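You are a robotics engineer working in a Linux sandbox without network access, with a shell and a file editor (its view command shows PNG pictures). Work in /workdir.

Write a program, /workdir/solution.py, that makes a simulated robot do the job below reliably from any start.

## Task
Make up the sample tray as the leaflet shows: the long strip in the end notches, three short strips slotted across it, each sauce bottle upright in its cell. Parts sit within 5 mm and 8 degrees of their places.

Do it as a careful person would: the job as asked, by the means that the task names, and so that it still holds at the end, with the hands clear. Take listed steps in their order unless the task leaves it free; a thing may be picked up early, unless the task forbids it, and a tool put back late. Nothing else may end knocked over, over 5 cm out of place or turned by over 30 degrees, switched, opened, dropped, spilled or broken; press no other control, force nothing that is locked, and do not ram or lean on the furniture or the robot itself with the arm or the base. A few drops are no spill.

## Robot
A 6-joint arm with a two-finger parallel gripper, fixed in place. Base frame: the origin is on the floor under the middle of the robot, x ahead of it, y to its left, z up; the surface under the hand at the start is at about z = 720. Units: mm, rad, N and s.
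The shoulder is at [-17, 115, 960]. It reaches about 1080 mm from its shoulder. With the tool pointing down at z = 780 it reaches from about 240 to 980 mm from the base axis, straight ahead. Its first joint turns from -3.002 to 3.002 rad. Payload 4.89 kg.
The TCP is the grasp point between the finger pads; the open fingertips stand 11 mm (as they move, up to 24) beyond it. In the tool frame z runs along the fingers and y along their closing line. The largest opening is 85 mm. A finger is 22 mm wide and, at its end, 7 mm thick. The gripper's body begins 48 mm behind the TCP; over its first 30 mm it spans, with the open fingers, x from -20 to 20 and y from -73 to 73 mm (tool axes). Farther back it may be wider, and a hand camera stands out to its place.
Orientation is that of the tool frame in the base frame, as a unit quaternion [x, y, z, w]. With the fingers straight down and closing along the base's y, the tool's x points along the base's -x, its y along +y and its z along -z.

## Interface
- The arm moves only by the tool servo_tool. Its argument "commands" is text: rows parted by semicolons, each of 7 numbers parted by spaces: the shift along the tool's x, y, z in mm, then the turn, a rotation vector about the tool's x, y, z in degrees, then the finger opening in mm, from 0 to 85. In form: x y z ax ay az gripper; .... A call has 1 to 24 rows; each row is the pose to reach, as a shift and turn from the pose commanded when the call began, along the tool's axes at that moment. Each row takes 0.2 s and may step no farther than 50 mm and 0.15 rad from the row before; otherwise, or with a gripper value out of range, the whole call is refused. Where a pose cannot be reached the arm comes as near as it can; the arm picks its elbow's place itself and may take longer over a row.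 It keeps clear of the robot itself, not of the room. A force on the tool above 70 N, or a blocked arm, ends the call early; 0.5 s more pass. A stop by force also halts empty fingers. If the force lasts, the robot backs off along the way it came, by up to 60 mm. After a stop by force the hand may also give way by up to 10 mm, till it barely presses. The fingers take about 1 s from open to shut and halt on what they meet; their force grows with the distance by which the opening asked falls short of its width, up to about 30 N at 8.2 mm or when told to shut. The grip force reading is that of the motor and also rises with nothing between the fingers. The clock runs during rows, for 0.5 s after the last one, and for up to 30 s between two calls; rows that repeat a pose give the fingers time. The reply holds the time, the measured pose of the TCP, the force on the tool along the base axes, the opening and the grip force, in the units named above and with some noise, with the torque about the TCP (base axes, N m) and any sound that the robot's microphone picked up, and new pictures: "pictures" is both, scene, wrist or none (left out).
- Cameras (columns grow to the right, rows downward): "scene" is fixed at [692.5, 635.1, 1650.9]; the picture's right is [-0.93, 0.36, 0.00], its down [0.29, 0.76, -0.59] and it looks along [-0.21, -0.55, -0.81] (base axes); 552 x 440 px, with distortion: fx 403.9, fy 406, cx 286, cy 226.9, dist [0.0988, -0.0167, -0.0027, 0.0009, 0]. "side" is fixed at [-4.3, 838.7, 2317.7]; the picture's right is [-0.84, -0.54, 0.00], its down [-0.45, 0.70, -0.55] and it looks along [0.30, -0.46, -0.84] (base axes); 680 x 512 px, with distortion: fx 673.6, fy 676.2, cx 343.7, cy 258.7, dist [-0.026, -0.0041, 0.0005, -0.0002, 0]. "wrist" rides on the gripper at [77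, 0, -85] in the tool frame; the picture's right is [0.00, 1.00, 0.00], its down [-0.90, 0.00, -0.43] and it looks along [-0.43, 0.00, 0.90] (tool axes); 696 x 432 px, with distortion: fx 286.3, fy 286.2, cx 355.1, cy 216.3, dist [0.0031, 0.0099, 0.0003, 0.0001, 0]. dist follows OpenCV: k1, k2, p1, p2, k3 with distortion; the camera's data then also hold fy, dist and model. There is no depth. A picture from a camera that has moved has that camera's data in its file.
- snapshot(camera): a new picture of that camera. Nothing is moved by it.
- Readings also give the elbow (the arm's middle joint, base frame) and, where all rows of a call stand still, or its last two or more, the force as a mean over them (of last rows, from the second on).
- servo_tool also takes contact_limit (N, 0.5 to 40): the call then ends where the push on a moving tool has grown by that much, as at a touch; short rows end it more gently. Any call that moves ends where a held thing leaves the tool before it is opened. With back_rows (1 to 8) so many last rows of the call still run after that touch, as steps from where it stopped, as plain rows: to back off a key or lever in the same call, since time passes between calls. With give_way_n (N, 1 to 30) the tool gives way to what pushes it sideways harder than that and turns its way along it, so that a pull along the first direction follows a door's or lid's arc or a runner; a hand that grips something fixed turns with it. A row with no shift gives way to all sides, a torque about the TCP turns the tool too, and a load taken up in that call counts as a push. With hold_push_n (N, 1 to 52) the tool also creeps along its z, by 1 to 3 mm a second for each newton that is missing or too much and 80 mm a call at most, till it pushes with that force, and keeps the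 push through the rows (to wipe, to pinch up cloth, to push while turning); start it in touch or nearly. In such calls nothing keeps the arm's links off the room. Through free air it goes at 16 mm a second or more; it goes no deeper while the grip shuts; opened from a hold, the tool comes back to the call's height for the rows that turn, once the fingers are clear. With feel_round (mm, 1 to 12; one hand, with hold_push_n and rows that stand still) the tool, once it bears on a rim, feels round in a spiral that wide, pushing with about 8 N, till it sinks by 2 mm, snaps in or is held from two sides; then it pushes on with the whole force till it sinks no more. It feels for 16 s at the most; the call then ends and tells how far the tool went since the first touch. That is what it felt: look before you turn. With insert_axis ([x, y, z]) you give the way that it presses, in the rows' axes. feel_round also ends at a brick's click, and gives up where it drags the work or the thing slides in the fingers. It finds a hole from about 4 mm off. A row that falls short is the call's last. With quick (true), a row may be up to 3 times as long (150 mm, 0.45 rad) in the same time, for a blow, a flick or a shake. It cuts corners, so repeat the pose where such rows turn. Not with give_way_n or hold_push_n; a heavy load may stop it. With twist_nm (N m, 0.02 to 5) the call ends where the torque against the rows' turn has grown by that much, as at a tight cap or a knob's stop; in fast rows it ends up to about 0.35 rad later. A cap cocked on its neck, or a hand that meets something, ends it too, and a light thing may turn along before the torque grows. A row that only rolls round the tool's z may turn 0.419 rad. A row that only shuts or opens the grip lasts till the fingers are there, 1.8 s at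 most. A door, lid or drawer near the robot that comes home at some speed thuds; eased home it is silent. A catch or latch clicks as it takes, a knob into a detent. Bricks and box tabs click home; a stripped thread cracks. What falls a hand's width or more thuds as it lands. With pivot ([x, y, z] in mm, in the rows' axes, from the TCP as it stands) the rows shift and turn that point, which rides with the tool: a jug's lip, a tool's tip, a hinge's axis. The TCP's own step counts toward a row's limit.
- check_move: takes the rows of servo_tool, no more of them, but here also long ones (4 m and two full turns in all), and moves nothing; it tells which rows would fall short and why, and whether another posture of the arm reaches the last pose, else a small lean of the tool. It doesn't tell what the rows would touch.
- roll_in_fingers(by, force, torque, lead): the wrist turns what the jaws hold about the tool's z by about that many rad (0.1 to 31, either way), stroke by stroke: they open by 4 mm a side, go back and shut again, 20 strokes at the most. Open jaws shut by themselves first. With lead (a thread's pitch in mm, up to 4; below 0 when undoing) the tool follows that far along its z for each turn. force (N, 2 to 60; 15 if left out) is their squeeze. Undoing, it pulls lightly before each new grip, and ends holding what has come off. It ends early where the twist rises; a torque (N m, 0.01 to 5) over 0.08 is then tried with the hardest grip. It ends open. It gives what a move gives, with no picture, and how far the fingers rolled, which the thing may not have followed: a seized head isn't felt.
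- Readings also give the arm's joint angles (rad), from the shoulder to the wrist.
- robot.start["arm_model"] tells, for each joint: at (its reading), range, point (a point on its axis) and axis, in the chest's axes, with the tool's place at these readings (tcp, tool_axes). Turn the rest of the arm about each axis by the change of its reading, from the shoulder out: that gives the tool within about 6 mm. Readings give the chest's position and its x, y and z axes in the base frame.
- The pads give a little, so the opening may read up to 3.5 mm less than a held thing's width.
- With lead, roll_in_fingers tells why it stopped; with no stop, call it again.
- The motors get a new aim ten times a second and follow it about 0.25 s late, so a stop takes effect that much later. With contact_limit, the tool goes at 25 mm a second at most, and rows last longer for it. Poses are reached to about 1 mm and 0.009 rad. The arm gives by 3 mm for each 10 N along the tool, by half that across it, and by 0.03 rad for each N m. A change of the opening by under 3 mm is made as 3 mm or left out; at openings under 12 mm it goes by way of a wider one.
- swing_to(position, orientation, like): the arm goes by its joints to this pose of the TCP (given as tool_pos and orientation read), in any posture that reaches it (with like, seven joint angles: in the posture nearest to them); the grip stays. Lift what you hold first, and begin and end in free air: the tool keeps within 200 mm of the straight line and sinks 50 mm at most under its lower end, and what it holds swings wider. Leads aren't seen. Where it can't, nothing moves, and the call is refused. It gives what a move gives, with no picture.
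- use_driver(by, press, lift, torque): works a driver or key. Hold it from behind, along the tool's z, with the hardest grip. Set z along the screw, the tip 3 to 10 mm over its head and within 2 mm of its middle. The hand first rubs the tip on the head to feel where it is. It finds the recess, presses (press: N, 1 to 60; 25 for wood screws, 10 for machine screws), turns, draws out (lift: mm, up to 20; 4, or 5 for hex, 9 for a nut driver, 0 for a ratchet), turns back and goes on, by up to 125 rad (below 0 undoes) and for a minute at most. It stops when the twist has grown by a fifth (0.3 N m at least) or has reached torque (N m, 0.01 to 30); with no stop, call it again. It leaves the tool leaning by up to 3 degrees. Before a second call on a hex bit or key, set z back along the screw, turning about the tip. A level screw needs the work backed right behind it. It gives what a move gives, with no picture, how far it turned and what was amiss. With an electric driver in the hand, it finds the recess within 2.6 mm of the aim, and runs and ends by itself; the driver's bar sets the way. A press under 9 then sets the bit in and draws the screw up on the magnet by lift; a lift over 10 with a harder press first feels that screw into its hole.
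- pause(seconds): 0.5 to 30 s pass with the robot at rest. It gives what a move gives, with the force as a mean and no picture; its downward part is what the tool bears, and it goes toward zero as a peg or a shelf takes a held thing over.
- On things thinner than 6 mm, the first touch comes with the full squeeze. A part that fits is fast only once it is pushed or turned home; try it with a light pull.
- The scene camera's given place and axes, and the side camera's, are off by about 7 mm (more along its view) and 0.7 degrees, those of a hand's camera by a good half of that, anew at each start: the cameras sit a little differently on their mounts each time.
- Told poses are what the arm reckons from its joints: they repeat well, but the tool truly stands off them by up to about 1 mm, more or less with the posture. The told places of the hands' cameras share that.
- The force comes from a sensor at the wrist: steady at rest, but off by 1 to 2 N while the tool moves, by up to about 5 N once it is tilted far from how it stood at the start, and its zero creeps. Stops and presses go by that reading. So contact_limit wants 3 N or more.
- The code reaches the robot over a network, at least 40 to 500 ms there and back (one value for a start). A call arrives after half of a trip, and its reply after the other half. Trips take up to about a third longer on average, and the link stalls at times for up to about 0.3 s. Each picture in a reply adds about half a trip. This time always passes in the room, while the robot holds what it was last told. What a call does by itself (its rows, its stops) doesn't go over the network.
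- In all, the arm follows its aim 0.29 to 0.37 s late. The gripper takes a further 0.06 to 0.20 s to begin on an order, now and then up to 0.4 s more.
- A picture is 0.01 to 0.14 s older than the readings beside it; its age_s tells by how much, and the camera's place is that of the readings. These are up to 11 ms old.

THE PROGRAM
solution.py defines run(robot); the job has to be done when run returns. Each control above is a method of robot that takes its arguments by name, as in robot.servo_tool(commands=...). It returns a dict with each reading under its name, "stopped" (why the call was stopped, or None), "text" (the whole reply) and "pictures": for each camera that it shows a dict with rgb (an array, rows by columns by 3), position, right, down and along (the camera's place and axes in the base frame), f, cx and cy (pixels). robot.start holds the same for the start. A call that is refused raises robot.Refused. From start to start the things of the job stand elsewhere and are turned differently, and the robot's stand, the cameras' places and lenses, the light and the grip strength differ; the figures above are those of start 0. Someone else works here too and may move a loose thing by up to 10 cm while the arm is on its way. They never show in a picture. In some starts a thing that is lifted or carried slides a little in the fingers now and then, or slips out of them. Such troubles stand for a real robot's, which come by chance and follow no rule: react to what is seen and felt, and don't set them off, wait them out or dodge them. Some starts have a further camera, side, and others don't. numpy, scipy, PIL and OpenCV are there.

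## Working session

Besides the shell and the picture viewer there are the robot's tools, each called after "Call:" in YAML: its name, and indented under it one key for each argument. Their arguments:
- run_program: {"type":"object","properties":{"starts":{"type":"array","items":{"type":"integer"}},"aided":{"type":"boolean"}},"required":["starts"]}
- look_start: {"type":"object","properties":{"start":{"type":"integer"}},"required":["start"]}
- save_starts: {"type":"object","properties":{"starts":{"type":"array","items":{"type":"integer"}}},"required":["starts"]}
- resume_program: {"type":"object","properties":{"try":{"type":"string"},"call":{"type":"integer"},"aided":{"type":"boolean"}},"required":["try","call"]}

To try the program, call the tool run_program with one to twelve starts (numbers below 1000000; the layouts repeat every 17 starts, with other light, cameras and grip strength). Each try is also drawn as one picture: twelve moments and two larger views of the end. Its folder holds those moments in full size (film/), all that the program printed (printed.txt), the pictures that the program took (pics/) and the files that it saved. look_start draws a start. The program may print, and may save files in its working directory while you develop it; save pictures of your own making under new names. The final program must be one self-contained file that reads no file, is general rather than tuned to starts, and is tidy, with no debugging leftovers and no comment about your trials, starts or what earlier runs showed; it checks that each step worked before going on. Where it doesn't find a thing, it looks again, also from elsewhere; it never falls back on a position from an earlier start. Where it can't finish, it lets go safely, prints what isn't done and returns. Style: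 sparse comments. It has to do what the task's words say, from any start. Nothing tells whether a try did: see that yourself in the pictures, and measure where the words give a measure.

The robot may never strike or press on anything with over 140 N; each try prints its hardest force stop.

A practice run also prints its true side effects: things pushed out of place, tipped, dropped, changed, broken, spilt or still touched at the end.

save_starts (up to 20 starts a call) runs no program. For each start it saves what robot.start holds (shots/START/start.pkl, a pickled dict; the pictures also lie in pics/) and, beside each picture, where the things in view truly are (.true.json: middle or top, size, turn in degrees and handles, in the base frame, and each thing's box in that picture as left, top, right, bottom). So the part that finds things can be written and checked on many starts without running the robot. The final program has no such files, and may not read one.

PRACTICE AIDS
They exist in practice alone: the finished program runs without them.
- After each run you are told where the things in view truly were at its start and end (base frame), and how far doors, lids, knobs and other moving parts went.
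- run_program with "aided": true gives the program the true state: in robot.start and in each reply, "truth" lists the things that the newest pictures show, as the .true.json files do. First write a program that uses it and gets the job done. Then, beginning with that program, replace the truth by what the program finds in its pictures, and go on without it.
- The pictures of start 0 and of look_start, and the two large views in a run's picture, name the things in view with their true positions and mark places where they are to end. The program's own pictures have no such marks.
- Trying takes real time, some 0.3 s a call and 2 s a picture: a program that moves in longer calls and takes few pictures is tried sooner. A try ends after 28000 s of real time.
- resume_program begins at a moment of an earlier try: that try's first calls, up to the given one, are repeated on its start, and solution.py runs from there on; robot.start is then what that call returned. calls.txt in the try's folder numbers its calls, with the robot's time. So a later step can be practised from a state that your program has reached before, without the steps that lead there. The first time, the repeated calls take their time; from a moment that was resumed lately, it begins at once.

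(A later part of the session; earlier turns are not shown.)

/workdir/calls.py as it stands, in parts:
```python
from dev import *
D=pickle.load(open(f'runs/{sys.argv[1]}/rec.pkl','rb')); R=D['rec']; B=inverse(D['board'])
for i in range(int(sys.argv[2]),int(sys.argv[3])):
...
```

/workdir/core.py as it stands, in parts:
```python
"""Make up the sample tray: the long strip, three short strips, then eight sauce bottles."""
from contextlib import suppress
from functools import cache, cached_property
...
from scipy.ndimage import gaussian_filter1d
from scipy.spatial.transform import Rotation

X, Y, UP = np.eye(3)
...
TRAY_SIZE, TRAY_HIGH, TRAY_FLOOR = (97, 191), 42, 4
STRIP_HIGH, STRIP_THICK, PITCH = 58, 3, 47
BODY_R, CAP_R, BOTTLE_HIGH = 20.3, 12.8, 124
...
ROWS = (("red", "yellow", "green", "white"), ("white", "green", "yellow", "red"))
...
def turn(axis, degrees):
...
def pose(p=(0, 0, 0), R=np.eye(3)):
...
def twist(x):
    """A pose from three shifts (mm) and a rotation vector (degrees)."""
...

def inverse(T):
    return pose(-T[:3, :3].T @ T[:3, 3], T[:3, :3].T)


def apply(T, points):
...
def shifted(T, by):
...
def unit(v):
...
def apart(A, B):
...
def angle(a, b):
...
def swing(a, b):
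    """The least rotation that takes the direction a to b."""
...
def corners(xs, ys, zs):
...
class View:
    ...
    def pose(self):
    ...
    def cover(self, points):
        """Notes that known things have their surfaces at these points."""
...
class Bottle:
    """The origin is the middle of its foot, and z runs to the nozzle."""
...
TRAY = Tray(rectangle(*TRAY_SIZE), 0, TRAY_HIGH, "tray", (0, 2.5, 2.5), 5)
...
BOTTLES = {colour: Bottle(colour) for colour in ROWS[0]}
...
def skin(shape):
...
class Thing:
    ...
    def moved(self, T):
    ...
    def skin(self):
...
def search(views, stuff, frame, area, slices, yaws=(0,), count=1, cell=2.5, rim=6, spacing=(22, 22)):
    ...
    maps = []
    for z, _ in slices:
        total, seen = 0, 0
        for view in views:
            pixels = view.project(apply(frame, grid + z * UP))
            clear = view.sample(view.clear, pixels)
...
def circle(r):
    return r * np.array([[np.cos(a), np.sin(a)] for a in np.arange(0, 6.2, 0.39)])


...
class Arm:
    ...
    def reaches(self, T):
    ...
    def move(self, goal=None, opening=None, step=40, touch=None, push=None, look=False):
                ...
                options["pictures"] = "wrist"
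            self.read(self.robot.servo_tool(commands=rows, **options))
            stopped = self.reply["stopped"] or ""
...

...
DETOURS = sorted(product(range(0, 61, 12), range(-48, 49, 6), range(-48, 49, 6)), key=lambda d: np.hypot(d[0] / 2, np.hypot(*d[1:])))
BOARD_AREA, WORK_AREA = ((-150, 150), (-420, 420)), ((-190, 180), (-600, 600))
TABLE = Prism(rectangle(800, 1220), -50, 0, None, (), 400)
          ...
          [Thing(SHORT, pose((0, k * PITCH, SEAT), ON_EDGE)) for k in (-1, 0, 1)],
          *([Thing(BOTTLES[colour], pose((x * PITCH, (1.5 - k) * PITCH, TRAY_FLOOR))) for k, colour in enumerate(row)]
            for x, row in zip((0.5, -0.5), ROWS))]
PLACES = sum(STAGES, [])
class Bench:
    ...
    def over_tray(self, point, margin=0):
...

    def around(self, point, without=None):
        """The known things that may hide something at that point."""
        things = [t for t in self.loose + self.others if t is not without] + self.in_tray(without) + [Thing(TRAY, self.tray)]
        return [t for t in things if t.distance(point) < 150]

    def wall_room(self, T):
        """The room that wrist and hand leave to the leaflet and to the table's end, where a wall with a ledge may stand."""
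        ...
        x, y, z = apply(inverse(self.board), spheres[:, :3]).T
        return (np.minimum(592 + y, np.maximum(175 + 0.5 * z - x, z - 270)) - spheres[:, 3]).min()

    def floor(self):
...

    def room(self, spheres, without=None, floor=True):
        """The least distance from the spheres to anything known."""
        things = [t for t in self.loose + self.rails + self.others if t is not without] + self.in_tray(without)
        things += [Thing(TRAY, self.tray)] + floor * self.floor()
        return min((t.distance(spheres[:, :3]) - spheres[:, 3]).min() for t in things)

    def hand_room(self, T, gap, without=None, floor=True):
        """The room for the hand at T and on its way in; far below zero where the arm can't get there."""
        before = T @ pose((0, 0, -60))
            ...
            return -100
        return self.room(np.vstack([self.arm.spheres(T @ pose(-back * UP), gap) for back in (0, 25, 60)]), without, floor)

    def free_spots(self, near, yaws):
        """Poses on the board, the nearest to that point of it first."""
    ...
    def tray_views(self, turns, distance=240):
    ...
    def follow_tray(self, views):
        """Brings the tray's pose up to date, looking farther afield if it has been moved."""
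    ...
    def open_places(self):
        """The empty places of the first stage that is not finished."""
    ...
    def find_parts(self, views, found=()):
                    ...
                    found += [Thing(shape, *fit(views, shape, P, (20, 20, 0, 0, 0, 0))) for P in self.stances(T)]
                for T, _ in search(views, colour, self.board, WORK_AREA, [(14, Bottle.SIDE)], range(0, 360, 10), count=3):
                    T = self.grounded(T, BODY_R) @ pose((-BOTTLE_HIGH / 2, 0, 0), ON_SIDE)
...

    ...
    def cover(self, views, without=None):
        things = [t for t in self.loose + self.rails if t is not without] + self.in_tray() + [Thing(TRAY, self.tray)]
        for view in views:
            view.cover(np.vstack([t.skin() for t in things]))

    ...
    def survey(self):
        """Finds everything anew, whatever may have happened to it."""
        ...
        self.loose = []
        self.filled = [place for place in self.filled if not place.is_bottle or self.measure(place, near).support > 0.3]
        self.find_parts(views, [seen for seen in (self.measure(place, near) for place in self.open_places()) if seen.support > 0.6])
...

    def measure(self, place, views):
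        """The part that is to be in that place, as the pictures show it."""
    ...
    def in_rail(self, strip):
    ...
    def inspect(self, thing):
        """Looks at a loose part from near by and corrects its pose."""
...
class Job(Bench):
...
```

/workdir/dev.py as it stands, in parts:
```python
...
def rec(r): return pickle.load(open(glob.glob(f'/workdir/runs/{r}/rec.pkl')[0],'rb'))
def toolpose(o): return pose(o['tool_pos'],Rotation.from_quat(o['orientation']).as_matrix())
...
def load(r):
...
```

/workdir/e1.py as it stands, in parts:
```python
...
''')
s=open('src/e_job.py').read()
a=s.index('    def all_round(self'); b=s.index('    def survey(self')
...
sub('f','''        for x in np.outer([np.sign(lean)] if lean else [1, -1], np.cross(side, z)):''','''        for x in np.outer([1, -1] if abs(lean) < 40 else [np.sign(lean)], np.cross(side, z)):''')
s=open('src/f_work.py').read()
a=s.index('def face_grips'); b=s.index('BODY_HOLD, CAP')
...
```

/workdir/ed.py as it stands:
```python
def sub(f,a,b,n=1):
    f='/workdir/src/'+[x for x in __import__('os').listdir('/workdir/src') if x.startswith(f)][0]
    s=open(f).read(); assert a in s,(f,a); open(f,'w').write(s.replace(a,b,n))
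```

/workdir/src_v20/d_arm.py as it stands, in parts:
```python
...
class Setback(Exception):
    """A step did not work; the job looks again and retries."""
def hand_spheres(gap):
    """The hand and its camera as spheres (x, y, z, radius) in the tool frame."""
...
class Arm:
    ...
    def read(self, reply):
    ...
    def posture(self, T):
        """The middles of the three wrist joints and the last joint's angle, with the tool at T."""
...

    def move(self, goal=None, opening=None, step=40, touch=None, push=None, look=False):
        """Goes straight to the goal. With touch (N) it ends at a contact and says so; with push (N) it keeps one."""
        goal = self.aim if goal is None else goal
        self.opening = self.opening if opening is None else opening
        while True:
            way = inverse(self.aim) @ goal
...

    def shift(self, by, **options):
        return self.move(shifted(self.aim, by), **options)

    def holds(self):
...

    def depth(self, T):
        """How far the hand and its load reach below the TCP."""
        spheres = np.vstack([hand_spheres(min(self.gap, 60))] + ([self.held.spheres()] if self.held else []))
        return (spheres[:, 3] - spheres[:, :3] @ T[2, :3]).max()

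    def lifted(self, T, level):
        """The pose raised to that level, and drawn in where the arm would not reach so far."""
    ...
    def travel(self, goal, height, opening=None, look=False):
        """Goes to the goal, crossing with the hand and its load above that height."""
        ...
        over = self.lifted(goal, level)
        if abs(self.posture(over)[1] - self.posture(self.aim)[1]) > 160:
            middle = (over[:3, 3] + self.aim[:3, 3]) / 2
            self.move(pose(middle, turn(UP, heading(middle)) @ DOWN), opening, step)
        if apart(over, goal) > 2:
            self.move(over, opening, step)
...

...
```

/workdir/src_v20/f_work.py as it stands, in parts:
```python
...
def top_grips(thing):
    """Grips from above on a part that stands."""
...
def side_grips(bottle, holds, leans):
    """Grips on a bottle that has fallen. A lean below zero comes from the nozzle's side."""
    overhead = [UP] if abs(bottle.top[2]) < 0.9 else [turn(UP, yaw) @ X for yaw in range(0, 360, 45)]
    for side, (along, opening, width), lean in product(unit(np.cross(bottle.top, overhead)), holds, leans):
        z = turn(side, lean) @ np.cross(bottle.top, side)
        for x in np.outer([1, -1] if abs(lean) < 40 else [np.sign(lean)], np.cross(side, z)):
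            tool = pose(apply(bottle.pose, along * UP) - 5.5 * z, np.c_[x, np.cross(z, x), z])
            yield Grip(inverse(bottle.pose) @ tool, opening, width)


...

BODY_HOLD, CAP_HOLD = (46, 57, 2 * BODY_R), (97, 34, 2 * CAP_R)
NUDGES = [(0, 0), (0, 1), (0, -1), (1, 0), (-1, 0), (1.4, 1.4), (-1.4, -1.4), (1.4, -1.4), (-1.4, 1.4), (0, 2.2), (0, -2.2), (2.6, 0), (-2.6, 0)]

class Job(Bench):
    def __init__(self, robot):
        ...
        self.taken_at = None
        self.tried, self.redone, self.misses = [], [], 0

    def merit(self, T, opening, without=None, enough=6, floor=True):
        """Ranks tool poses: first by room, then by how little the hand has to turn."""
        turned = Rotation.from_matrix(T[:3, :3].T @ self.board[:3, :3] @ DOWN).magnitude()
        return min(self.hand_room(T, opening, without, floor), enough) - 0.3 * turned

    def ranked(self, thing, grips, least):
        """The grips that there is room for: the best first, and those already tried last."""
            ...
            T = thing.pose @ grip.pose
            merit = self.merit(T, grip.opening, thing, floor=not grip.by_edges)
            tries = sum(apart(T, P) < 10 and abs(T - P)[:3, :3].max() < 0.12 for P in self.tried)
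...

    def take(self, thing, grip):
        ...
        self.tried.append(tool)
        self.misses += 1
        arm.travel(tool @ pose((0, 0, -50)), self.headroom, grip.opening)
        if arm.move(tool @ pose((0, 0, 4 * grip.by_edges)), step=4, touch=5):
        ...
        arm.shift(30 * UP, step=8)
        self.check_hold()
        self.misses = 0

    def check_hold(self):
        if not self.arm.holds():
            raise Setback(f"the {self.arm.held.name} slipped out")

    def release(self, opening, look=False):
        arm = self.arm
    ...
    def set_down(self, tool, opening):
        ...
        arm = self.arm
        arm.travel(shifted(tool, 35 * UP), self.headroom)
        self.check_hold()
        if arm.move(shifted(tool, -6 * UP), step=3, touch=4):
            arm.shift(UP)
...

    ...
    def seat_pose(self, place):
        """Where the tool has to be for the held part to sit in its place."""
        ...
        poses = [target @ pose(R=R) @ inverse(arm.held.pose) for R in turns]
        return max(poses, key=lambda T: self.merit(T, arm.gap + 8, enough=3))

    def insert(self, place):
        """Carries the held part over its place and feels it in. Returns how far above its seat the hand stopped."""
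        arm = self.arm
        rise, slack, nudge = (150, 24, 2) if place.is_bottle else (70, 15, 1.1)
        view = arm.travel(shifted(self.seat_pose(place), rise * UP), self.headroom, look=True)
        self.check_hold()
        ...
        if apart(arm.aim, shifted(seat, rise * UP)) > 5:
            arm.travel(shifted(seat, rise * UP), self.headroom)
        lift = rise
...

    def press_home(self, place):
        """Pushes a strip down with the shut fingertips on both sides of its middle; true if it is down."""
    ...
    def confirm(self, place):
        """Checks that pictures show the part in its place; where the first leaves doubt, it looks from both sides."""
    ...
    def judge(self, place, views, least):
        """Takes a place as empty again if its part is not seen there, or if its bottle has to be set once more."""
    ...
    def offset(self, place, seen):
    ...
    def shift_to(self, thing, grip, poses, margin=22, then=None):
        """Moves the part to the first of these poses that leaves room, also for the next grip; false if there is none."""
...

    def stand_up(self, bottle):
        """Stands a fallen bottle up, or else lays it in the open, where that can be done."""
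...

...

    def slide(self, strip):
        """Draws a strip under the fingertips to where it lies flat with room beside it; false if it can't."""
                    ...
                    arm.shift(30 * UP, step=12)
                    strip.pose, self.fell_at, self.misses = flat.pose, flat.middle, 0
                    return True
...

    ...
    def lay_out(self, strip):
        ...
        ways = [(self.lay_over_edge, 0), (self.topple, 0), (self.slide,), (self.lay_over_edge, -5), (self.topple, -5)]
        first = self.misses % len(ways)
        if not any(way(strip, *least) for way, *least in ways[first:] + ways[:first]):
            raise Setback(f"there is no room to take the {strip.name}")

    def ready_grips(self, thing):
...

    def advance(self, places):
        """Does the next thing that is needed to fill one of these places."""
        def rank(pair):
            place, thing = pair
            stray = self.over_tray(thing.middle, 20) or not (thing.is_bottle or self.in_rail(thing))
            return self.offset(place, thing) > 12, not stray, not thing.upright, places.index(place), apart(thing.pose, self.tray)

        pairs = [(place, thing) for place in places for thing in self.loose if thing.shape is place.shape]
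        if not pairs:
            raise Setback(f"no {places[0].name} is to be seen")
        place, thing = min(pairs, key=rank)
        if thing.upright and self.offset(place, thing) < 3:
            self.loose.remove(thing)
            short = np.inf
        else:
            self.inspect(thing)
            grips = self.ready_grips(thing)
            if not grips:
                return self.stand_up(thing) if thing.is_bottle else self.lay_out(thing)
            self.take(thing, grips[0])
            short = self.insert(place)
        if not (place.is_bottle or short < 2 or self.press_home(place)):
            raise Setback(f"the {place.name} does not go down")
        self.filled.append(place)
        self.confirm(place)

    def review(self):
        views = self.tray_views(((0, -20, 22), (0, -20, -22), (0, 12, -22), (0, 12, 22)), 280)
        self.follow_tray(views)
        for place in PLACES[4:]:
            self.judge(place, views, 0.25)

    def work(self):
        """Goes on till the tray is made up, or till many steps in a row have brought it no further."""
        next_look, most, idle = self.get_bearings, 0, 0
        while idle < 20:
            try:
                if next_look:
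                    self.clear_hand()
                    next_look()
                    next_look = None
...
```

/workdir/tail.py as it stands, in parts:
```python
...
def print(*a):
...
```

```bash
cd /workdir; cat > t29.py <<'E'
from dev import *
D=pickle.load(open(f'runs/{sys.argv[1]}/rec.pkl','rb')); R=D['rec']
A=toolpose(R[int(sys.argv[2])-1][2])
for i in range(int(sys.argv[2]),int(sys.argv[3])):
    tag,k,o=R[i]; T=toolpose(o); last=np.array(k['commands'].split(';')[-1].split(),float)
    A=A@twist(last[:6]); e=inverse(A)@T
    if np.linalg.norm(e[:3,3])>2 or o['stopped']: print(i,tag[-10:],e[:3,3].round(1),o['force'],(o['stopped'] or ''),'|',o['text'][-330:].replace('\n',' ') if np.linalg.norm(e[:3,3])>2 else ''); A=T
E
python t29.py 020_start13 165 190
```

```text
170 p/set_down [ -0.7   1.  -28.9] [9.6, 2.4, 65.0]  |  65.0] torque: [-1.29, 0.4, 0.13] finger_gap: 40.7 grip_force: 27.6 joint angles: [-0.429, 0.648, 0.0, 1.531, 1.88, 1.754, 2.74] elbow: [296.0, -100.1, 1299.0] joints allow a turn about the tool's z of: [0.349, -5.76] chest position: [-1.0, 0.3, 959.8] chest axes: [[1.0, 0.0, 0.0011], [0.0, 1.0, -0.0005], [-0.0011, 0.0005, 1.0]]
171 p/set_down [-10.7   0.7 -38.6] [0.7, 2.3, 8.2] stopped in row 3: the force on the tool changed by as much as was asked; the commanded pose now lies on the row's line, as far along as the tool got | 8, 1298.1] joints allow a turn about the tool's z of: [0.175, -5.76] chest position: [-0.1, 0.1, 959.8] chest axes: [[1.0, 0.0, 0.0001], [0.0, 1.0, -0.0001], [-0.0001, 0.0001, 1.0]] stopped in row 3: the force on the tool changed by as much as was asked; the commanded pose now lies on the row's line, as far along as the tool got
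174 p/set_down [-0.7  0.9  2.4] [-0.4, 0.6, 1.0]  | : [-0.4, 0.6, 1.0] torque: [-0.11, -0.11, 0.0] finger_gap: 57.1 grip_force: 0.1 joint angles: [-0.414, 0.621, 0.0, 1.412, 1.735, 1.751, 2.754] elbow: [289.1, -92.9, 1306.1] joints allow a turn about the tool's z of: [0.175, -5.76] chest position: [-0.0, -0.0, 959.8] chest axes: [[1.0, 0.0, 0.0], [0.0, 1.0, 0.0], [0.0, 0.0, 1.0]]
183 survey [-1.6  0.3  1.4] [-0.2, -0.2, 1.0]  | , -0.2, 1.0] torque: [0.05, -0.05, -0.03] finger_gap: 85.3 grip_force: 0.1 joint angles: [0.607, 0.885, 0.0, 0.487, 1.347, 1.614, 0.6] elbow: [326.1, 193.9, 1229.1] joints allow a turn about the tool's z of: [2.443, -3.665] chest position: [-0.0, -0.0, 959.8] chest axes: [[1.0, 0.0001, 0.0], [-0.0001, 1.0, 0.0], [0.0, 0.0, 1.0]]
```

```bash
cd /workdir; cat > e3.py <<'E'
from ed import sub
sub('a','from contextlib import suppress','from collections import Counter\nfrom contextlib import suppress')
sub('a','from scipy.spatial.transform','from scipy.sparse.csgraph import dijkstra\nfrom scipy.spatial.transform')
sub('a','def inverse(T):','''def untwist(T):
    return np.r_[T[:3, 3], Rotation.from_matrix(T[:3, :3]).as_rotvec(degrees=True)]


def inverse(T):''')
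s=open('src/d_arm.py').read()
a=s.index('    def move(self'); b=s.index('    def shift(self')
s=s[:a]+'''    def way(self, A, B, count):
        """Poses after A up to B in even steps, turning the way round that the last joint allows."""
        axis, tilt = unit(np.cross(A[:3, 2], B[:3, 2])), angle(A[:3, 2], B[:3, 2])
        start, swung, end = (self.posture(T)[1] for T in (A, pose(B[:3, 3], turn(axis, tilt) @ A[:3, :3]), B))
        spin = (swung - start + 180) % 360 - 180 + start - end
        count = count(np.hypot(tilt, spin)) if callable(count) else count
        return [pose(A[:3, 3] + s * (B - A)[:3, 3], turn(axis, s * tilt) @ A[:3, :3] @ turn(UP, s * spin))
                for s in np.arange(1, count + 1) / count]

    def send(self, poses, **options):
        rows = [(*untwist(inverse(self.aim) @ T), self.opening) for T in poses]
        self.read(self.robot.servo_tool(commands="; ".join(" ".join(f"{v:.3f}" for v in row) for row in rows), **options))
        self.aim = poses[-1]

    def move(self, goal=None, opening=None, step=40, touch=None, push=None, look=False):
        """Goes straight to the goal. With touch (N) it ends at a contact and says so; with push (N) it keeps one."""
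        self.opening = self.opening if opening is None else opening
        options = {"contact_limit": touch} if touch else {"hold_push_n": push} if push else {}
        goal = self.aim if goal is None else goal
        poses = self.way(self.aim, goal, lambda turned: int(max(apart(self.aim, goal) / step, turned / min(7, step / 4))) + 1)
        while poses:
            start, batch, poses = self.aim, poses[:24], poses[24:]
            self.send(batch, **options, **{"pictures": "wrist"} if look and not poses else {})
            stopped = self.reply["stopped"] or ""
            if "row's line" in stopped:
                way = untwist(inverse(start) @ self.aim)
                self.aim = start @ twist(way * (apply(inverse(start), self.tool[:3, 3]) @ way[:3] / max(way[:3] @ way[:3], 1e-6)))
                return True
            if not stopped and np.linalg.norm(self.reply["force"]) > 25:
                self.send([start, *batch][-2::-1])
                raise Setback("the hand has run into something")
            if push:
                self.aim = self.tool
            if stopped or "out of reach" in self.reply["text"] or apart(self.aim, self.tool) > 8:
                self.aim = self.tool
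                raise Setback(stopped or "the hand did not get there")
        return False

'''+s[b:]
a=s.index('        if abs(self.posture(over)[1]'); b=s.index('        if apart(over, goal) > 2')
s=s[:a]+s[b:]
open('src/d_arm.py','w').write(s)
E
python e3.py; python - <<'E'
import re
s=open('/workdir/src/d_arm.py').read()
a=s.index('    def way(self'); b=s.index('    def send(self')
s=s[:a]+'''    def way(self, A, B, step, swing_step):
        """Poses from A to B in even steps (mm, degrees), turning the way round that the last joint allows."""
        axis, tilt = unit(np.cross(A[:3, 2], B[:3, 2])), angle(A[:3, 2], B[:3, 2])
        start, swung, end = (self.posture(T)[1] for T in (A, pose(B[:3, 3], turn(axis, tilt) @ A[:3, :3]), B))
        spin = (swung - start + 180) % 360 - 180 + start - end
        shares = np.linspace(0, 1, int(max(apart(A, B) / step, np.hypot(tilt, spin) / swing_step)) + 2)
        return [pose(A[:3, 3] + s * (B - A)[:3, 3], turn(axis, s * tilt) @ A[:3, :3] @ turn(UP, s * spin)) for s in shares]

'''+s[b:]
s=s.replace('''        goal = self.aim if goal is None else goal
        poses = self.way(self.aim, goal, lambda turned: int(max(apart(self.aim, goal) / step, turned / min(7, step / 4))) + 1)
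''','''        poses = self.way(self.aim, self.aim if goal is None else goal, step, min(7, step / 4))[1:]
''')
s=s.replace('''            self.send(batch, **options, **{"pictures": "wrist"} if look and not poses else {})
''','''            if look and not poses:
                options["pictures"] = "wrist"
            self.send(batch, **options)
''')
s=s.replace('''    def depth(self, T):
        """How far the hand and its load reach below the TCP."""
        spheres = np.vstack([hand_spheres(min(self.gap, 60))] + ([self.held.spheres()] if self.held else []))
        return (spheres[:, 3] - spheres[:, :3] @ T[2, :3]).max()
''','''    def bulk(self, T):
        """Hand and load as spheres round the TCP, on the base's axes."""
        spheres = np.vstack([hand_spheres(min(self.gap, 60))] + ([self.held.spheres()] if self.held else []))
        return np.c_[spheres[:, :3] @ T[:3, :3].T, spheres[:, 3]]

    def depth(self, T):
        """How far hand and load reach below the TCP."""
        return (self.bulk(T) @ [0, 0, -1, 1]).max()
''')
open('/workdir/src/d_arm.py','w').write(s)
E
cat > e4.py <<'E'
from ed import sub
# room and routes
sub('e','''        return (np.minimum(592 + y, np.maximum(175 + 0.5 * z - x, z - 270)) - spheres[:, 3]).min()
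''','''        back = max([175] + [apply(inverse(self.board), t.middle)[0] + 55 for t in self.loose])
        return (np.minimum(592 + y, np.maximum(back + 0.5 * z - x, z - 270)) - spheres[:, 3]).min()
''')
sub('e','''    def room(self, spheres, without=None, floor=True):
        """The least distance from the spheres to anything known."""
        things = [t for t in self.loose + self.rails + self.others if t is not without] + self.in_tray(without)
        things += [Thing(TRAY, self.tray)] + floor * self.floor()
        return min(''','''    def room(self, spheres, without=None, floor=True):
        """The least distance from the spheres to anything known."""
        things = self.things(without) + floor * self.floor()
        return min(''')
sub('e','''    def around(self, point, without=None):
        """The known things that may hide something at that point."""
        things = [t for t in self.loose + self.others if t is not without] + self.in_tray(without) + [Thing(TRAY, self.tray)]
        return [t for t in things if t.distance(point) < 150]
''','''    def things(self, without=None):
        loose = [t for t in self.loose if t is not without]
        return loose + self.in_tray(without) + self.rails + self.others + [Thing(TRAY, self.tray)]

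    def around(self, point, without=None):
        """The known things that may hide something at that point."""
        return [t for t in self.things(without) if t not in self.rails and t.distance(point) < 150]
''')
sub('e','''    def hand_room(self, T, gap, without=None, floor=True):
        """The room for the hand at T and on its way in; far below zero where the arm can't get there."""''',
'''    def hand_room(self, T, gap, without=None, floor=True, shut=None):
        """The room for the hand on its way in to T and as it shuts there; far below zero where the arm can't get there."""''')
sub('e','''        return self.room(np.vstack([self.arm.spheres(T @ pose(-back * UP), gap) for back in (0, 25, 60)]), without, floor)
''','''        stages = ((60, gap), (25, gap), (0, gap), (0, shut or gap))
        return self.room(np.vstack([self.arm.spheres(T @ pose(-back * UP), opening) for back, opening in stages]), without, floor)

    def least_heights(self, spheres, points):
        """How high above these points of the board the TCP has to be for the spheres round it to clear everything."""
        def cells(p):
            return tuple(np.clip((np.moveaxis(p[..., :2], -1, 0) + 700) / 2, 0, 699).round().astype(int))

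        tops = np.zeros((700, 700))
        skins = apply(inverse(self.board), np.vstack([t.skin() for t in self.things()]))
        np.maximum.at(tops, cells(skins), skins[:, 2])
        reach = np.hypot(*spheres[:, :2].T) + spheres[:, 3] + 4
        order = np.argsort(-reach)
        drops = np.maximum.accumulate((spheres[:, 3] - spheres[:, 2])[order])
        heights = 0
        for z in np.arange(0, tops.max() + 6, 6):
            away = 2 * cv2.distanceTransform(np.uint8(tops <= z - 6), cv2.DIST_L2, 5)
            heights = np.maximum(heights, z + np.interp(-away, -reach[order], drops, left=-np.inf))
        return heights[cells(points)], cv2.blur(heights, (25, 25))[cells(points)]

    def route(self, start, goal, spheres):
        """Level legs to the goal, each as its end point and its height, that keep low and pass over little."""
        start, goal = apply(inverse(self.board), [start, goal])[:, :2]
        grid = corners(range(-80, 131, 42), range(-420, 421, 42), [0])[:, :2]
        nodes = np.vstack([start, goal, goal + circle(80), grid])
        legs = nodes - nodes[:, None]
        least, near = self.least_heights(spheres, nodes[:, None, None] + np.linspace(0, 1, 70)[:, None] * legs[:, :, None])
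        least = least.max(2)
        cost = np.linalg.norm(legs, axis=2) * (least + near.mean(2) - 2 * least.min() + 40) + 3000
        after = dijkstra(cost, indices=1, return_predecessors=True)[1]
        k = 0
        while k != 1:
            yield apply(self.board, (*nodes[after[k]], least[k, after[k]] + 20))
            k = after[k]

    def carry(self, goal, look=False):
        """Takes the held part to the goal; where all other parts are known, low down, so that a fall does little harm."""
        arm = self.arm
        if len(self.loose + self.filled) < len(PLACES) - 1:
            return arm.travel(goal, self.headroom, look=look)
        turns = arm.way(arm.aim, goal, 1000, 5)
        points = np.array([arm.aim[:3, 3], *self.route(arm.aim[:3, 3], goal[:3, 3], np.vstack([arm.bulk(T) for T in turns]))])
        lengths = np.cumsum(np.linalg.norm(np.diff(points[:, :2], axis=0), axis=1) + 1)
        for point, share in zip(points[1:], lengths / lengths[-1]):
            if arm.aim[2, 3] < point[2] - 2:
                arm.move(arm.lifted(arm.aim, point[2]), step=28)
            arm.move(arm.lifted(pose(point, turns[round(share * (len(turns) - 1))][:3, :3]), point[2]), step=28)
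            self.check_hold()
        arm.move(goal, step=28, look=look)
        return arm.view() if look else None

    def check_hold(self):
        if not self.arm.holds():
            raise Setback(f"the {self.arm.held.name} slipped out")
''')
sub('f','''    def check_hold(self):
        if not self.arm.holds():
            raise Setback(f"the {self.arm.held.name} slipped out")

''','')
sub('e','''        things = [t for t in self.loose + self.rails if t is not without] + self.in_tray() + [Thing(TRAY, self.tray)]
        for view in views:
            view.cover(np.vstack([t.skin() for t in things]))''','''        for view in views:
            view.cover(np.vstack([t.skin() for t in self.things(without)]))''')
sub('c','''np.arange(0, 6.2, 0.39)])''','''np.arange(16) * np.pi / 8])''')
sub('e','''BOARD_AREA, WORK_AREA = ((-150, 150), (-420, 420)), ((-190, 180), (-600, 600))''','''BOARD_AREA, WORK_AREA, TABLE_AREA = ((-150, 150), (-420, 420)), ((-190, 180), (-600, 600)), ((-190, 320), (-600, 680))''')
sub('e','''self.board, WORK_AREA, [(14, Bottle.SIDE)], range(0, 360, 10), count=3)''','''self.board, TABLE_AREA, [(14, Bottle.SIDE)], range(0, 360, 10), count=4)''')
sub('e','''if not place.is_bottle or self.measure(place, near).support > 0.3]''','''if self.measure(place, near).support > 0.27]''')
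sub('e','''          *([Thing(BOTTLES[colour], pose((x * PITCH, (1.5 - k) * PITCH, TRAY_FLOOR))) for k, colour in enumerate(row)]
            for x, row in zip((0.5, -0.5), ROWS))]''','''          [Thing(BOTTLES[colour], pose((x * PITCH, (1.5 - k) * PITCH, TRAY_FLOOR)))
           for x, row in zip((0.5, -0.5), ROWS) for k, colour in enumerate(row)]]''')
# grips
sub('f','''for side, (along, opening, width), lean in''','''for side, (along, short, opening, width), lean in''')
sub('f','''along * UP) - 5.5 * z''','''along * UP) - short * z''')
sub('f','''BODY_HOLD, CAP_HOLD = (46, 57, 2 * BODY_R), (97, 34, 2 * CAP_R)
''','''# Holds on a fallen bottle: how far along it, how far the TCP stays short of its axis, the opening, the width.
BODY_HOLD, CAP_HOLD = (46, 5.5, 57, 2 * BODY_R), (97, 5.5, 34, 2 * CAP_R)
TIGHT_HOLDS = [(along, short, 2 * r + 6.5, 2 * r) for along, r in ((46, BODY_R), (62, BODY_R), (16, BODY_R), (97, CAP_R))
               for short in (5.5, 13)]
''')
sub('f','''self.tried, self.redone, self.misses = [], [], 0''','''self.tried, self.redone, self.misses = [], [], Counter()''')
sub('f','''    def merit(self, T, opening, without=None, enough=6, floor=True):''','''    def merit(self, T, room, enough=6):''')
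sub('f','''min(self.hand_room(T, opening, without, floor), enough) - 0.3 * turned''','''min(room, enough) - 0.3 * turned''')
sub('f','''self.merit(T, grip.opening, thing, floor=not grip.by_edges)''','''self.merit(T, self.hand_room(T, grip.opening, thing, not grip.by_edges, grip.width))''')
sub('f','''self.merit(T, arm.gap + 8, enough=3)''','''self.merit(T, self.hand_room(T, arm.gap + 8), enough=3)''')
sub('f','''        self.misses += 1
''','')
sub('f','''        self.check_hold()
        self.misses = 0
''','''        self.check_hold()
        self.misses[thing.shape] = 0
''')
sub('f','''strip.pose, self.fell_at, self.misses = flat.pose, flat.middle, 0''','''strip.pose, self.fell_at, self.misses[strip.shape] = flat.pose, flat.middle, 0''')
sub('f','''first = self.misses % len(ways)''','''first = (self.misses[strip.shape] - 1) % len(ways)''')
sub('f','''        arm.travel(shifted(tool, 35 * UP), self.headroom)
        self.check_hold()
''','''        self.carry(shifted(tool, 25 * UP))
        self.check_hold()
''')
sub('f','''(150, 24, 2) if place.is_bottle''','''(95, 24, 2) if place.is_bottle''')
sub('f','''        view = arm.travel(shifted(self.seat_pose(place), rise * UP), self.headroom, look=True)''','''        view = self.carry(shifted(self.seat_pose(place), rise * UP), look=True)''')
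sub('f','''            arm.travel(shifted(seat, rise * UP), self.headroom)''','''            self.carry(shifted(seat, rise * UP))''')
s=open('src/f_work.py').read()
a=s.index('    def stand_up(self'); b=s.index('    def slide(self')
s=s[:a]+'''    def make_room(self, thing, within):
        """Stands the upright bottle that is nearest to the thing somewhere else; false if none is within that distance."""
        def distance(bottle):
            return thing.distance(bottle.spheres()[:, :3]).min()

        in_tray = {place.moved(self.tray): place for place in self.filled}
        bottle = min((t for t in [*in_tray, *self.loose] if t.is_bottle and t.upright), key=distance, default=None)
        if bottle is None or distance(bottle) > within:
            return False
        if bottle in in_tray:
            self.filled.remove(in_tray[bottle])
            self.loose.append(bottle)
        self.inspect(bottle)
        spots = [T @ pose(R=self.board[:3, :3].T @ bottle.pose[:3, :3]) for T in self.free_spots((0, -260, 0), [0])]
        spots = [T for T in spots if thing.distance(T[:3, 3]) > 130]
        return any(self.shift_to(bottle, grip, spots) for grip in self.ranked(bottle, top_grips(bottle), -3)[:1])

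    def righting_grips(self, bottle):
        grips = [*side_grips(bottle, [BODY_HOLD], [-45]), *side_grips(bottle, [CAP_HOLD], [-90, -65])]
        return self.ranked(bottle, grips, 3 if self.over_tray(bottle.middle, 20) else 0.5)

    def stand_up(self, bottle):
        """Stands a fallen bottle up, or else lays it in the open, where that can be done."""
        def lay_down(holds, least):
            for grip in self.ranked(bottle, side_grips(bottle, holds, (20, 30, 10, 0, -20, 45)), least)[:3]:
                back = -unit(grip.pose[:3, 2] * [1, 1, 0])
                laid = pose((-BOTTLE_HIGH / 2, 0, BODY_R), np.array([UP, np.cross(back, UP), back]))
                if self.shift_to(bottle, grip, [T @ laid for T in spots], then=self.righting_grips):
                    return True
            return False

        spots = self.free_spots((-20, -230, 0), (-90, 90, 180, 0, -45, 45))
        standing = [T @ pose(R=swing(bottle.top, UP) @ bottle.pose[:3, :3]) for T in spots]
        on_tray = self.over_tray(bottle.middle, 20)
        if not (any(self.shift_to(bottle, grip, standing) for grip in self.righting_grips(bottle)[:3])
                or lay_down([BODY_HOLD], 3 * on_tray) or lay_down(TIGHT_HOLDS, 2 * on_tray)
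                or self.make_room(bottle, 70) or lay_down(TIGHT_HOLDS, -2 * self.misses[bottle.shape])):
            raise Setback(f"there is no room to take the {bottle.name}")
        if on_tray:
            self.survey()

'''+s[b:]
a=s.index('    def advance(self'); b=s.index('    def work(self')
s=s[:a]+'''    def advance(self, places):
        """Does the next thing that is needed to fill one of these places."""
        def rank(pair):
            place, thing = pair
            stray = self.over_tray(thing.middle, 20) or not (thing.is_bottle or self.in_rail(thing))
            return (self.offset(place, thing) > 12, not stray, self.misses[thing.shape] // 2, not thing.upright,
                    places.index(place), apart(thing.pose, self.tray))

        pairs = [(place, thing) for place in places for thing in self.loose if thing.shape is place.shape]
        if not pairs:
            raise Setback(f"no {places[0].name} is to be seen")
        place, thing = min(pairs, key=rank)
        fallen = [t for t in self.loose if t.is_bottle and not t.upright and self.over_tray(t.middle, 20)]
        if thing.upright and self.offset(place, thing) < 3:
            self.loose.remove(thing)
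        elif not (fallen or place.is_bottle) and self.make_room(place.moved(self.tray), 30):
            return
        elif not self.bring(fallen[0] if fallen else thing, place):
            return
        self.filled.append(place)
        self.confirm(place)

    def bring(self, thing, place):
        """Puts the part in its place; false if it could only be brought a step nearer to that."""
        self.misses[thing.shape] += 1
        self.inspect(thing)
        grips = self.ready_grips(thing) if thing.shape is place.shape else []
        if not grips:
            (self.stand_up if thing.is_bottle else self.lay_out)(thing)
            return False
        self.take(thing, grips[0])
        short = self.insert(place)
        if not (place.is_bottle or short < 2 or self.press_home(place)):
            raise Setback(f"the {place.name} does not go down")
        return True

    def review(self):
        views = self.tray_views(((0, -20, 22), (0, -20, -22), (0, 12, -22), (0, 12, 22)), 280)
        self.follow_tray(views)
        for place in PLACES:
            self.judge(place, views, 0.25)

'''+s[b:]
s=s.replace('''        if not any(way(strip, *least) for way, *least in ways[first:] + ways[:first]):''','''        if not (any(way(strip, *least) for way, *least in ways[first:] + ways[:first]) or self.make_room(strip, 70)):''')
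open('src/f_work.py','w').write(s)
E
python e4.py; python -c "from dev import *"; grep -n "make_room\|misses" src/f_work.py | cut -c1-150
```

```text
59:        self.tried, self.redone, self.misses = [], [], Counter()
95:        self.misses[thing.shape] = 0
207:    def make_room(self, thing, within):
243:                or self.make_room(bottle, 70) or lay_down(TIGHT_HOLDS, -2 * self.misses[bottle.shape])):
268:                    strip.pose, self.fell_at, self.misses[strip.shape] = flat.pose, flat.middle, 0
296:        first = (self.misses[strip.shape] - 1) % len(ways)
297:        if not (any(way(strip, *least) for way, *least in ways[first:] + ways[:first]) or self.make_room(strip, 70)):
311:            return (self.offset(place, thing) > 12, not stray, self.misses[thing.shape] // 2, not thing.upright,
321:        elif not (fallen or place.is_bottle) and self.make_room(place.moved(self.tray), 30):
330:        self.misses[thing.shape] += 1
```

```bash
cd /workdir; python - <<'E'
from ed import sub
sub('f','''        if not (any(self.shift_to(bottle, grip, standing) for grip in self.righting_grips(bottle)[:3])
                or lay_down([BODY_HOLD], 3 * on_tray) or lay_down(TIGHT_HOLDS, 2 * on_tray)
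                or self.make_room(bottle, 70) or lay_down(TIGHT_HOLDS, -2 * self.misses[bottle.shape])):
            raise Setback(f"there is no room to take the {bottle.name}")
''','''        if not (any(self.shift_to(bottle, grip, standing) for grip in self.righting_grips(bottle)[:3])
                or lay_down([BODY_HOLD], 3 * on_tray) or lay_down(TIGHT_HOLDS, 2 * on_tray)):
            if self.make_room(bottle, 70):
                return self.stand_up(bottle)
            if not lay_down(TIGHT_HOLDS, -2 * min(self.misses[bottle.shape], 4)):
                raise Setback(f"there is no room to take the {bottle.name}")
''')
E
cat > mock.py <<'E'
from dev import *
import time
class Mock:
    class Refused(Exception): pass
    def __init__(s,D): s.start=D['rec'][0][2]; s.T=toolpose(s.start); s.job=None; s.path=[]; s.n=0; s.g=85
    def servo_tool(s,commands,**k):
        rows=[np.array(r.split(),float) for r in commands.split(';')]; P=s.T; j=s.job; s.n+=1
        for r in rows:
            T=s.T@twist(r[:6]); d=untwist(inverse(P)@T)
            assert np.linalg.norm(d[:3])<=50 and np.linalg.norm(d[3:])<=8.6,d
            if j.arm.held and 'contact_limit' not in k:
                sp=np.vstack([j.arm.held.moved(T).spheres(),j.arm.spheres(T,j.arm.gap)])
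                s.path.append((apply(inverse(j.board),T[:3,3]),T[2,3]-j.arm.depth(T)-732,j.room(sp,floor=False),j.arm.reaches(T),j.wall_room(T),s.n))
            P=T
        s.T=P; g=rows[-1][6]
        if g==0 or g==56: g=s.width
        return dict(tool_pos=P[:3,3],orientation=Rotation.from_matrix(P[:3,:3]).as_quat(),finger_gap=g,grip_force=20,force=[0,0,0],stopped=None,text='')
def mockjob(D):
    m=Mock(D); j=Job(m); m.job=j; j.board=D['board']; j.tray=j.board@pose((25,0,0)); j.arm.camera=D['cam']
    j.inspect=lambda t:None; j.confirm=lambda p:None; j.follow_tray=lambda v:None; j.arm.view=lambda:None; j.survey=lambda:None; j.press_home=lambda p:True
    take=j.take
    def tk(t,g):
        m.width=g.width; m.path=[]; T=t.pose@g.pose
        j.info='%s at %s open %.0f along %.0f room %.1f toolz %s'%(t.name,apply(inverse(j.board),t.middle).round(),g.opening,g.pose[2,3],j.hand_room(T,g.opening,t,True,g.width),(j.board[:3,:3].T@T[:3,2]).round(1)); take(t,g); m.path=[]; j.t0=time.time()
    j.take=tk
    rel=j.release
    def rl(*a,**k):
        P=m.path; ends=[p for p,q in zip(P,P[1:]+[[0]*6]) if p[5]!=q[5]]
        if j.verbose: print(j.info,'|',' '.join('%d,%d@%d'%(*p[0][:2],p[1]) for p in ends),'| room %.0f reach %d wall %.0f t %.1f'%(min(p[2] for p in P),all(p[3] for p in P),min(p[4] for p in P),time.time()-j.t0))
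        rel(*a,**k)
    j.release=rl; j.verbose=True
    return j
if __name__=='__main__':
    for r in sys.argv[1:]:
        D=load(r); j=mockjob(D); j.find_parts([D['V'][i] for i in list(D['V'])[1:6]]); print(r,len(j.loose))
        while j.open_places(): j.advance(j.open_places())
E
python mock.py 020_start14 2>&1 | cut -c1-210
```

```text
020_start14 12
long strip at [-10. 235.  31.] open 20 along 0 room 19.0 toolz [ 0.  0. -1.] | -9,234@79 25,0@79 25,0@73 25,0@73 | room 32 reach 1 wall 168 t 0.3
short strip at [-40. 285.  31.] open 20 along 0 room 19.0 toolz [-0.  0. -1.] | -19,285@85 45,-46@85 45,-46@73 45,-46@73 | room 14 reach 1 wall 176 t 0.2
short strip at [-40. 334.  31.] open 20 along 0 room 19.0 toolz [-0.  0. -1.] | -19,334@85 45,0@85 45,0@73 45,0@73 | room 14 reach 1 wall 176 t 0.2
short strip at [-40. 384.  31.] open 20 along 0 room 19.0 toolz [-0. -0. -1.] | -19,384@37 46,168@37 46,168@85 45,47@85 45,47@73 45,47@73 | room 14 reach 1 wall 157 t 0.2
red bottle at [ -83. -157.   62.] open 48 along 109 room 37.8 toolz [-0. -0. -1.] | 130,-209@20 122,39@20 122,39@86 48,70@86 48,70@98 48,70@98 48,70@0 | room -4 reach 1 wall 91 t 0.3
yellow bottle at [ -81. -266.   62.] open 48 along 109 room 26.3 toolz [-0.  0. -1.] | 4,-125@20 4,-125@86 48,23@86 48,23@98 48,23@98 48,23@0 | room -4 reach 1 wall 162 t 0.3
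green bottle at [ -20. -270.   62.] open 48 along 109 room 45.4 toolz [-0.  0. -1.] | 4,-125@20 4,-125@86 48,-23@86 48,-23@98 48,-23@98 48,-23@0 | room -4 reach 1 wall 162 t 0.3
white bottle at [-97. -70.  62.] open 48 along 109 room 71.2 toolz [-0. -0. -1.] | -96,-70@86 48,-70@86 48,-70@98 48,-70@98 48,-70@0 | room -4 reach 1 wall 162 t 0.3
white bottle at [  72. -137.   62.] open 48 along 109 room 21.7 toolz [-0.  0. -1.] | -79,-125@20 -72,39@20 -72,39@86 1,70@86 1,70@98 1,70@98 1,70@0 | room -4 reach 1 wall 178 t 0.3
yellow bottle at [ -73. -342.   62.] open 48 along 109 room 85.9 toolz [-0.  0. -1.] | -72,-54@20 -72,-54@86 1,-23@86 1,-23@98 1,-23@98 1,-23@0 | room -4 reach 1 wall 132 t 0.3
green bottle at [ -21. -499.    8.] open 47 along 7 room 3.6 toolz [-0.  -0.7 -0.7] | -18,-443@56 -79,-335@54 -64,-205@48 -64,-205@25 | room 26 reach 1 wall 128 t 0.2
green bottle at [ -25. -245.   20.] open 57 along 50 room 2.3 toolz [-0.5  0.5 -0.7] | -33,-236@73 -22,-242@47 -22,-242@24 | room 49 reach 1 wall 71 t 0.2
green bottle at [ -25. -245.   62.] open 48 along 109 room 85.9 toolz [-0. -0. -1.] | -78,23@20 -78,23@86 1,23@86 1,23@98 1,23@98 1,23@0 | room -4 reach 1 wall 202 t 0.3
red bottle at [ -66. -504.    8.] open 57 along 45 room 2.3 toolz [ 0.1 -0.2 -1. ] | -70,-487@20 -25,-228@20 -25,-228@25 | room 64 reach 1 wall 34 t 0.2
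red bottle at [ -25. -245.   20.] open 57 along 50 room 2.3 toolz [-0.   0.7 -0.7] | -25,-232@73 -28,-244@47 -28,-244@24 | room 78 reach 1 wall 51 t 0.2
red bottle at [ -25. -245.   62.] open 48 along 109 room 85.9 toolz [ 0.  0. -1.] | 4,-125@20 4,-126@86 1,-70@86 1,-70@98 1,-70@98 1,-70@0 | room -4 reach 1 wall 199 t 0.3
```

```bash
cd /workdir; python - <<'E'
from ed import sub
s=open('src/e_job.py').read()
a=s.index('    def route(self'); b=s.index('    def check_hold(self')
s=s[:a]+'''    def route(self, way):
        """Level legs in place of the straight way, each as its end point, that keep low and pass over little."""
        arm = self.arm
        start, goal = apply(inverse(self.board), [way[0][:3, 3], way[-1][:3, 3]]) * [1, 1, 0]
        stops = np.vstack([goal + np.pad(circle(80), ((0, 0), (0, 1))), corners(range(-80, 131, 42), range(-420, 421, 42), [0])])
        stops = [p for p in stops if all(self.wall_room(pose(apply(self.board, p + arm.depth(T) * UP), T[:3, :3])) > 0
                                         for T in (way[0], way[-1]))]
        nodes = np.array([start, goal, *stops])[:, :2]
        legs = nodes - nodes[:, None]
        points = nodes[:, None, None] + np.linspace(0, 1, 70)[:, None] * legs[:, :, None]
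        least, near = (h.max(2) for h in self.least_heights(np.vstack([arm.bulk(T) for T in way]), points))
        cost = np.linalg.norm(legs, axis=2) * (least - least.min() + 20) + 60 * np.maximum(near - least, 0) + 1500
        after, k = dijkstra(cost, indices=1, return_predecessors=True)[1], 0
        while k != 1:
            yield apply(self.board, (*nodes[after[k]], least[k, after[k]] + 20))
            k = after[k]

    def carry(self, goal, look=False):
        """Takes the held part to the goal; where all other parts are known, low down, so that a fall does little harm."""
        arm = self.arm
        if len(self.loose + self.filled) < len(PLACES) - 1:
            return arm.travel(goal, self.headroom, look=look)
        way = arm.way(arm.aim, goal, np.inf, 5)
        points = np.array([arm.aim[:3, 3], *self.route(way)])
        lengths = np.cumsum(np.linalg.norm(np.diff(points[:, :2], axis=0), axis=1) + 1)
        for point, share in zip(points[1:], lengths / lengths[-1]):
            if arm.aim[2, 3] < point[2] - 2:
                arm.move(arm.lifted(arm.aim, point[2]), step=28)
            arm.move(arm.lifted(pose(point, way[round(share * (len(way) - 1))][:3, :3]), point[2]), step=28)
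            self.check_hold()
        arm.move(goal, step=28, look=look)
        return arm.view() if look else None

'''+s[b:]
s=s.replace('''        """How high above these points of the board the TCP has to be for the spheres round it to clear everything."""''','''        """How high over these points of the board the TCP has to be for its spheres to clear all; also as a mean near by."""''')
open('src/e_job.py','w').write(s)
sub('f','(95, 24, 2) if','(82, 24, 2) if')
s=open('mock.py').read()
s=s.replace("min(p[2] for p in P),","min([p[2] for p in P if p[1]>15]),")
s=s.replace("        while j.open_places(): j.advance(j.open_places())","""        while j.open_places():
            j.verbose=len(j.filled)>2; j.advance(j.open_places())""")
open('mock.py','w').write(s)
E
python mock.py 020_start14 020_start15 013_start18 014_start17 2>&1 | sed -e 's/ bottle at//; s/open 48 along 109 room [0-9.]* toolz [^|]*//' | cut -c1-170
```

```text
020_start14 12
short strip at [-40. 384.  31.] open 20 along 0 room 19.0 toolz [-0. -0. -1.] | -19,384@37 46,168@37 46,168@85 45,47@85 45,47@73 45,47@73 | room 14 reach 1 wall 157 t 0.3
red [ -83. -157.   62.] | -37,-126@20 -37,-126@86 48,70@86 48,70@85 48,70@85 48,70@0 | room 13 reach 1 wall 162 t 0.4
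yellow [ -81. -266.   62.] | 4,-126@20 4,-126@86 48,23@86 48,23@85 48,23@85 48,23@0 | room 10 reach 1 wall 162 t 0.4
green [ -20. -270.   62.] | 4,-126@20 4,-126@86 48,-23@86 48,-23@85 48,-23@85 48,-23@0 | room 10 reach 1 wall 162 t 0.4
white [-97. -70.  62.] | -96,-70@86 48,-70@86 48,-70@85 48,-70@85 48,-70@0 | room 21 reach 1 wall 162 t 0.4
white [  72. -137.   62.] | -79,-126@20 -72,39@20 -72,39@86 1,70@86 1,70@85 1,70@85 1,70@0 | room 14 reach 1 wall 178 t 0.4
yellow [ -73. -342.   62.] | -72,-54@20 -72,-54@86 1,-23@86 1,-23@85 1,-23@85 1,-23@0 | room 21 reach 1 wall 132 t 0.3
green [ -21. -499.    8.] open 47 along 7 room 3.6 toolz [-0.  -0.7 -0.7] | -18,-443@56 -79,-335@54 -64,-205@48 -64,-205@25 | room 26 reach 1 wall 128 t 0.3
green [ -25. -245.   20.] open 57 along 50 room 2.3 toolz [-0.5  0.5 -0.7] | -33,-236@73 -22,-242@47 -22,-242@24 | room 49 reach 1 wall 71 t 0.2
green [ -25. -245.   62.] | -72,-7@20 -72,-7@104 1,23@104 1,23@85 1,23@85 1,23@0 | room 13 reach 1 wall 202 t 0.3
red [ -66. -504.    8.] open 57 along 45 room 2.3 toolz [ 0.1 -0.2 -1. ] | -70,-487@20 -25,-228@20 -25,-228@25 | room 64 reach 1 wall 34 t 0.3
red [ -25. -245.   20.] open 57 along 50 room 2.3 toolz [-0.   0.7 -0.7] | -25,-232@73 -28,-244@47 -28,-244@24 | room 78 reach 1 wall 51 t 0.2
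red [ -25. -245.   62.] | 4,-125@20 4,-126@86 1,-70@86 1,-70@85 1,-70@85 1,-70@0 | room 10 reach 1 wall 199 t 0.3
020_start15 12
short strip at [-40. 384.  31.] open 20 along 0 room 19.0 toolz [-0.  0. -1.] | -20,384@37 45,168@37 45,168@85 44,47@85 44,47@73 44,47@73 | room 14 reach 1 wall 157 t 0.3
red [-127.   -1.   62.] | -80,0@20 -80,0@86 48,70@86 48,70@85 48,70@85 48,70@0 | room 24 reach 1 wall 162 t 0.4
yellow [  55. -143.   62.] | 129,-125@20 122,-7@20 122,-7@86 48,23@86 48,23@85 48,23@85 48,23@0 | room 21 reach 1 wall 91 t 0.4
green [ -11. -205.   62.] | 45,-125@20 45,-125@86 48,-23@86 48,-23@85 48,-23@85 48,-23@0 | room 10 reach 1 wall 162 t 0.4
white [-111.   80.   62.] | -80,-42@20 -80,-42@98 48,-70@98 48,-70@85 48,-70@85 48,-70@0 | room 21 reach 1 wall 162 t 0.3
white [-107. -105.   62.] | -72,39@20 -72,39@86 1,70@86 1,70@85 1,70@85 1,70@0 | room 21 reach 1 wall 209 t 0.3
green [-121. -372.   62.] | -37,-336@20 -55,-33@20 -55,-33@86 1,23@86 1,23@85 1,23@85 1,23@0 | room 8 reach 1 wall 108 t 0.3
yellow [-105. -270.   62.] | -72,-54@20 -72,-54@86 1,-23@86 1,-23@85 1,-23@85 1,-23@0 | room 21 reach 1 wall 198 t 0.3
red [ -36. -498.    6.] open 57 along 46 room 1.3 toolz [ 0. -0. -1.] | -36,-481@19 -25,-228@20 -25,-228@25 | room 55 reach 1 wall 7 t 0.2
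red [ -25. -245.   20.] open 57 along 50 room 2.3 toolz [-0.   0.7 -0.7] | -25,-232@73 -27,-242@47 -27,-242@24 | room 78 reach 1 wall 56 t 0.2
red [ -25. -245.   62.] | 3,-125@20 3,-125@86 1,-70@86 1,-70@85 1,-70@85 1,-70@0 | room 10 reach 1 wall 207 t 0.3
013_start18 12
short strip at [-40. 384.  31.] open 20 along 0 room 19.0 toolz [-0. -0. -1.] | -19,384@37 46,168@37 46,168@85 45,47@85 45,47@73 45,47@73 | room 14 reach 1 wall 157 t 0.3
red [ -62. -106.   62.] | -79,42@20 -79,42@86 48,70@86 48,70@85 48,70@85 48,70@0 | room 21 reach 1 wall 162 t 0.4
yellow [  66. -271.   62.] | 130,-251@20 122,-7@20 122,-7@86 48,23@86 48,23@85 48,23@85 48,23@0 | room 9 reach 1 wall 91 t 0.4
green [  -5. -276.   62.] | -37,-125@20 -37,-125@86 48,-23@86 48,-23@85 48,-23@85 48,-23@0 | room 13 reach 1 wall 162 t 0.4
white [  54. -131.   62.] | 54,-131@86 48,-70@86 48,-70@85 48,-70@85 48,-70@0 | room 21 reach 1 wall 162 t 0.4
white [  78. -201.   62.] | -79,-125@20 -72,39@20 -72,39@86 1,70@86 1,70@85 1,70@85 1,70@0 | room 21 reach 1 wall 169 t 0.4
green [ -77. -384.   62.] | -55,-33@20 -55,-33@86 1,23@86 1,23@85 1,23@85 1,23@0 | room 11 reach 1 wall 110 t 0.4
yellow [-124. -292.   62.] | -72,-54@20 -72,-54@86 1,-23@86 1,-23@85 1,-23@85 1,-23@0 | room 21 reach 1 wall 183 t 0.3
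red [  13. -418.   62.] | 4,-125@20 4,-125@86 1,-70@86 1,-70@85 1,-70@85 1,-70@0 | room 10 reach 1 wall 69 t 0.4
014_start17 12
short strip at [-40. 384.  31.] open 20 along 0 room 19.0 toolz [-0. -0. -1.] | -19,384@37 45,167@37 45,167@85 44,46@85 44,46@73 44,46@73 | room 14 reach 1 wall 157 t 0.3
red [-129.  -42.   62.] | -80,0@20 -80,0@86 48,70@86 48,70@85 48,70@85 48,70@0 | room 22 reach 1 wall 162 t 0.4
yellow [  65. -271.   62.] | 130,-252@20 122,-7@20 122,-7@86 48,23@86 48,23@85 48,23@85 48,23@0 | room 16 reach 1 wall 91 t 0.4
green [  -2. -278.   62.] | 4,-126@20 4,-126@86 48,-23@86 48,-23@85 48,-23@85 48,-23@0 | room 10 reach 1 wall 162 t 0.4
white [-125.   43.   62.] | -37,-126@20 -37,-126@86 48,-70@86 48,-70@85 48,-70@85 48,-70@0 | room 7 reach 1 wall 162 t 0.3
white [  72. -184.   62.] | -79,-126@20 -72,39@20 -72,39@86 1,70@86 1,70@85 1,70@85 1,70@0 | room 21 reach 1 wall 178 t 0.3
yellow [ -73. -259.   62.] | -72,-54@20 -72,-54@86 1,-23@86 1,-23@85 1,-23@85 1,-23@0 | room 21 reach 1 wall 209 t 0.3
Traceback (most recent call last):
  File "/workdir/mock.py", line 37, in <module>
    j.verbose=len(j.filled)>2; j.advance(j.open_places())
                               ~~~~~~~~~^^^^^^^^^^^^^^^^^
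  File "core.py", line 1408, in advance
    elif not self.bring(fallen[0] if fallen else thing, place):
             ~~~~~~~~~~^^^^^^^^^^^^^^^^^^^^^^^^^^^^^^^^^^^^^^^
  File "core.py", line 1419, in bring
    (self.stand_up if thing.is_bottle else self.lay_out)(thing)
    ~~~~~~~~~~~~~~~~~~~~~~~~~~~~~~~~~~~~~~~~~~~~~~~~~~~~^^^^^^^
  File "core.py", line 1329, in stand_up
    raise Setback(f"there is no room to take the {bottle.name}")
dev.Setback: there is no room to take the green bottle
```

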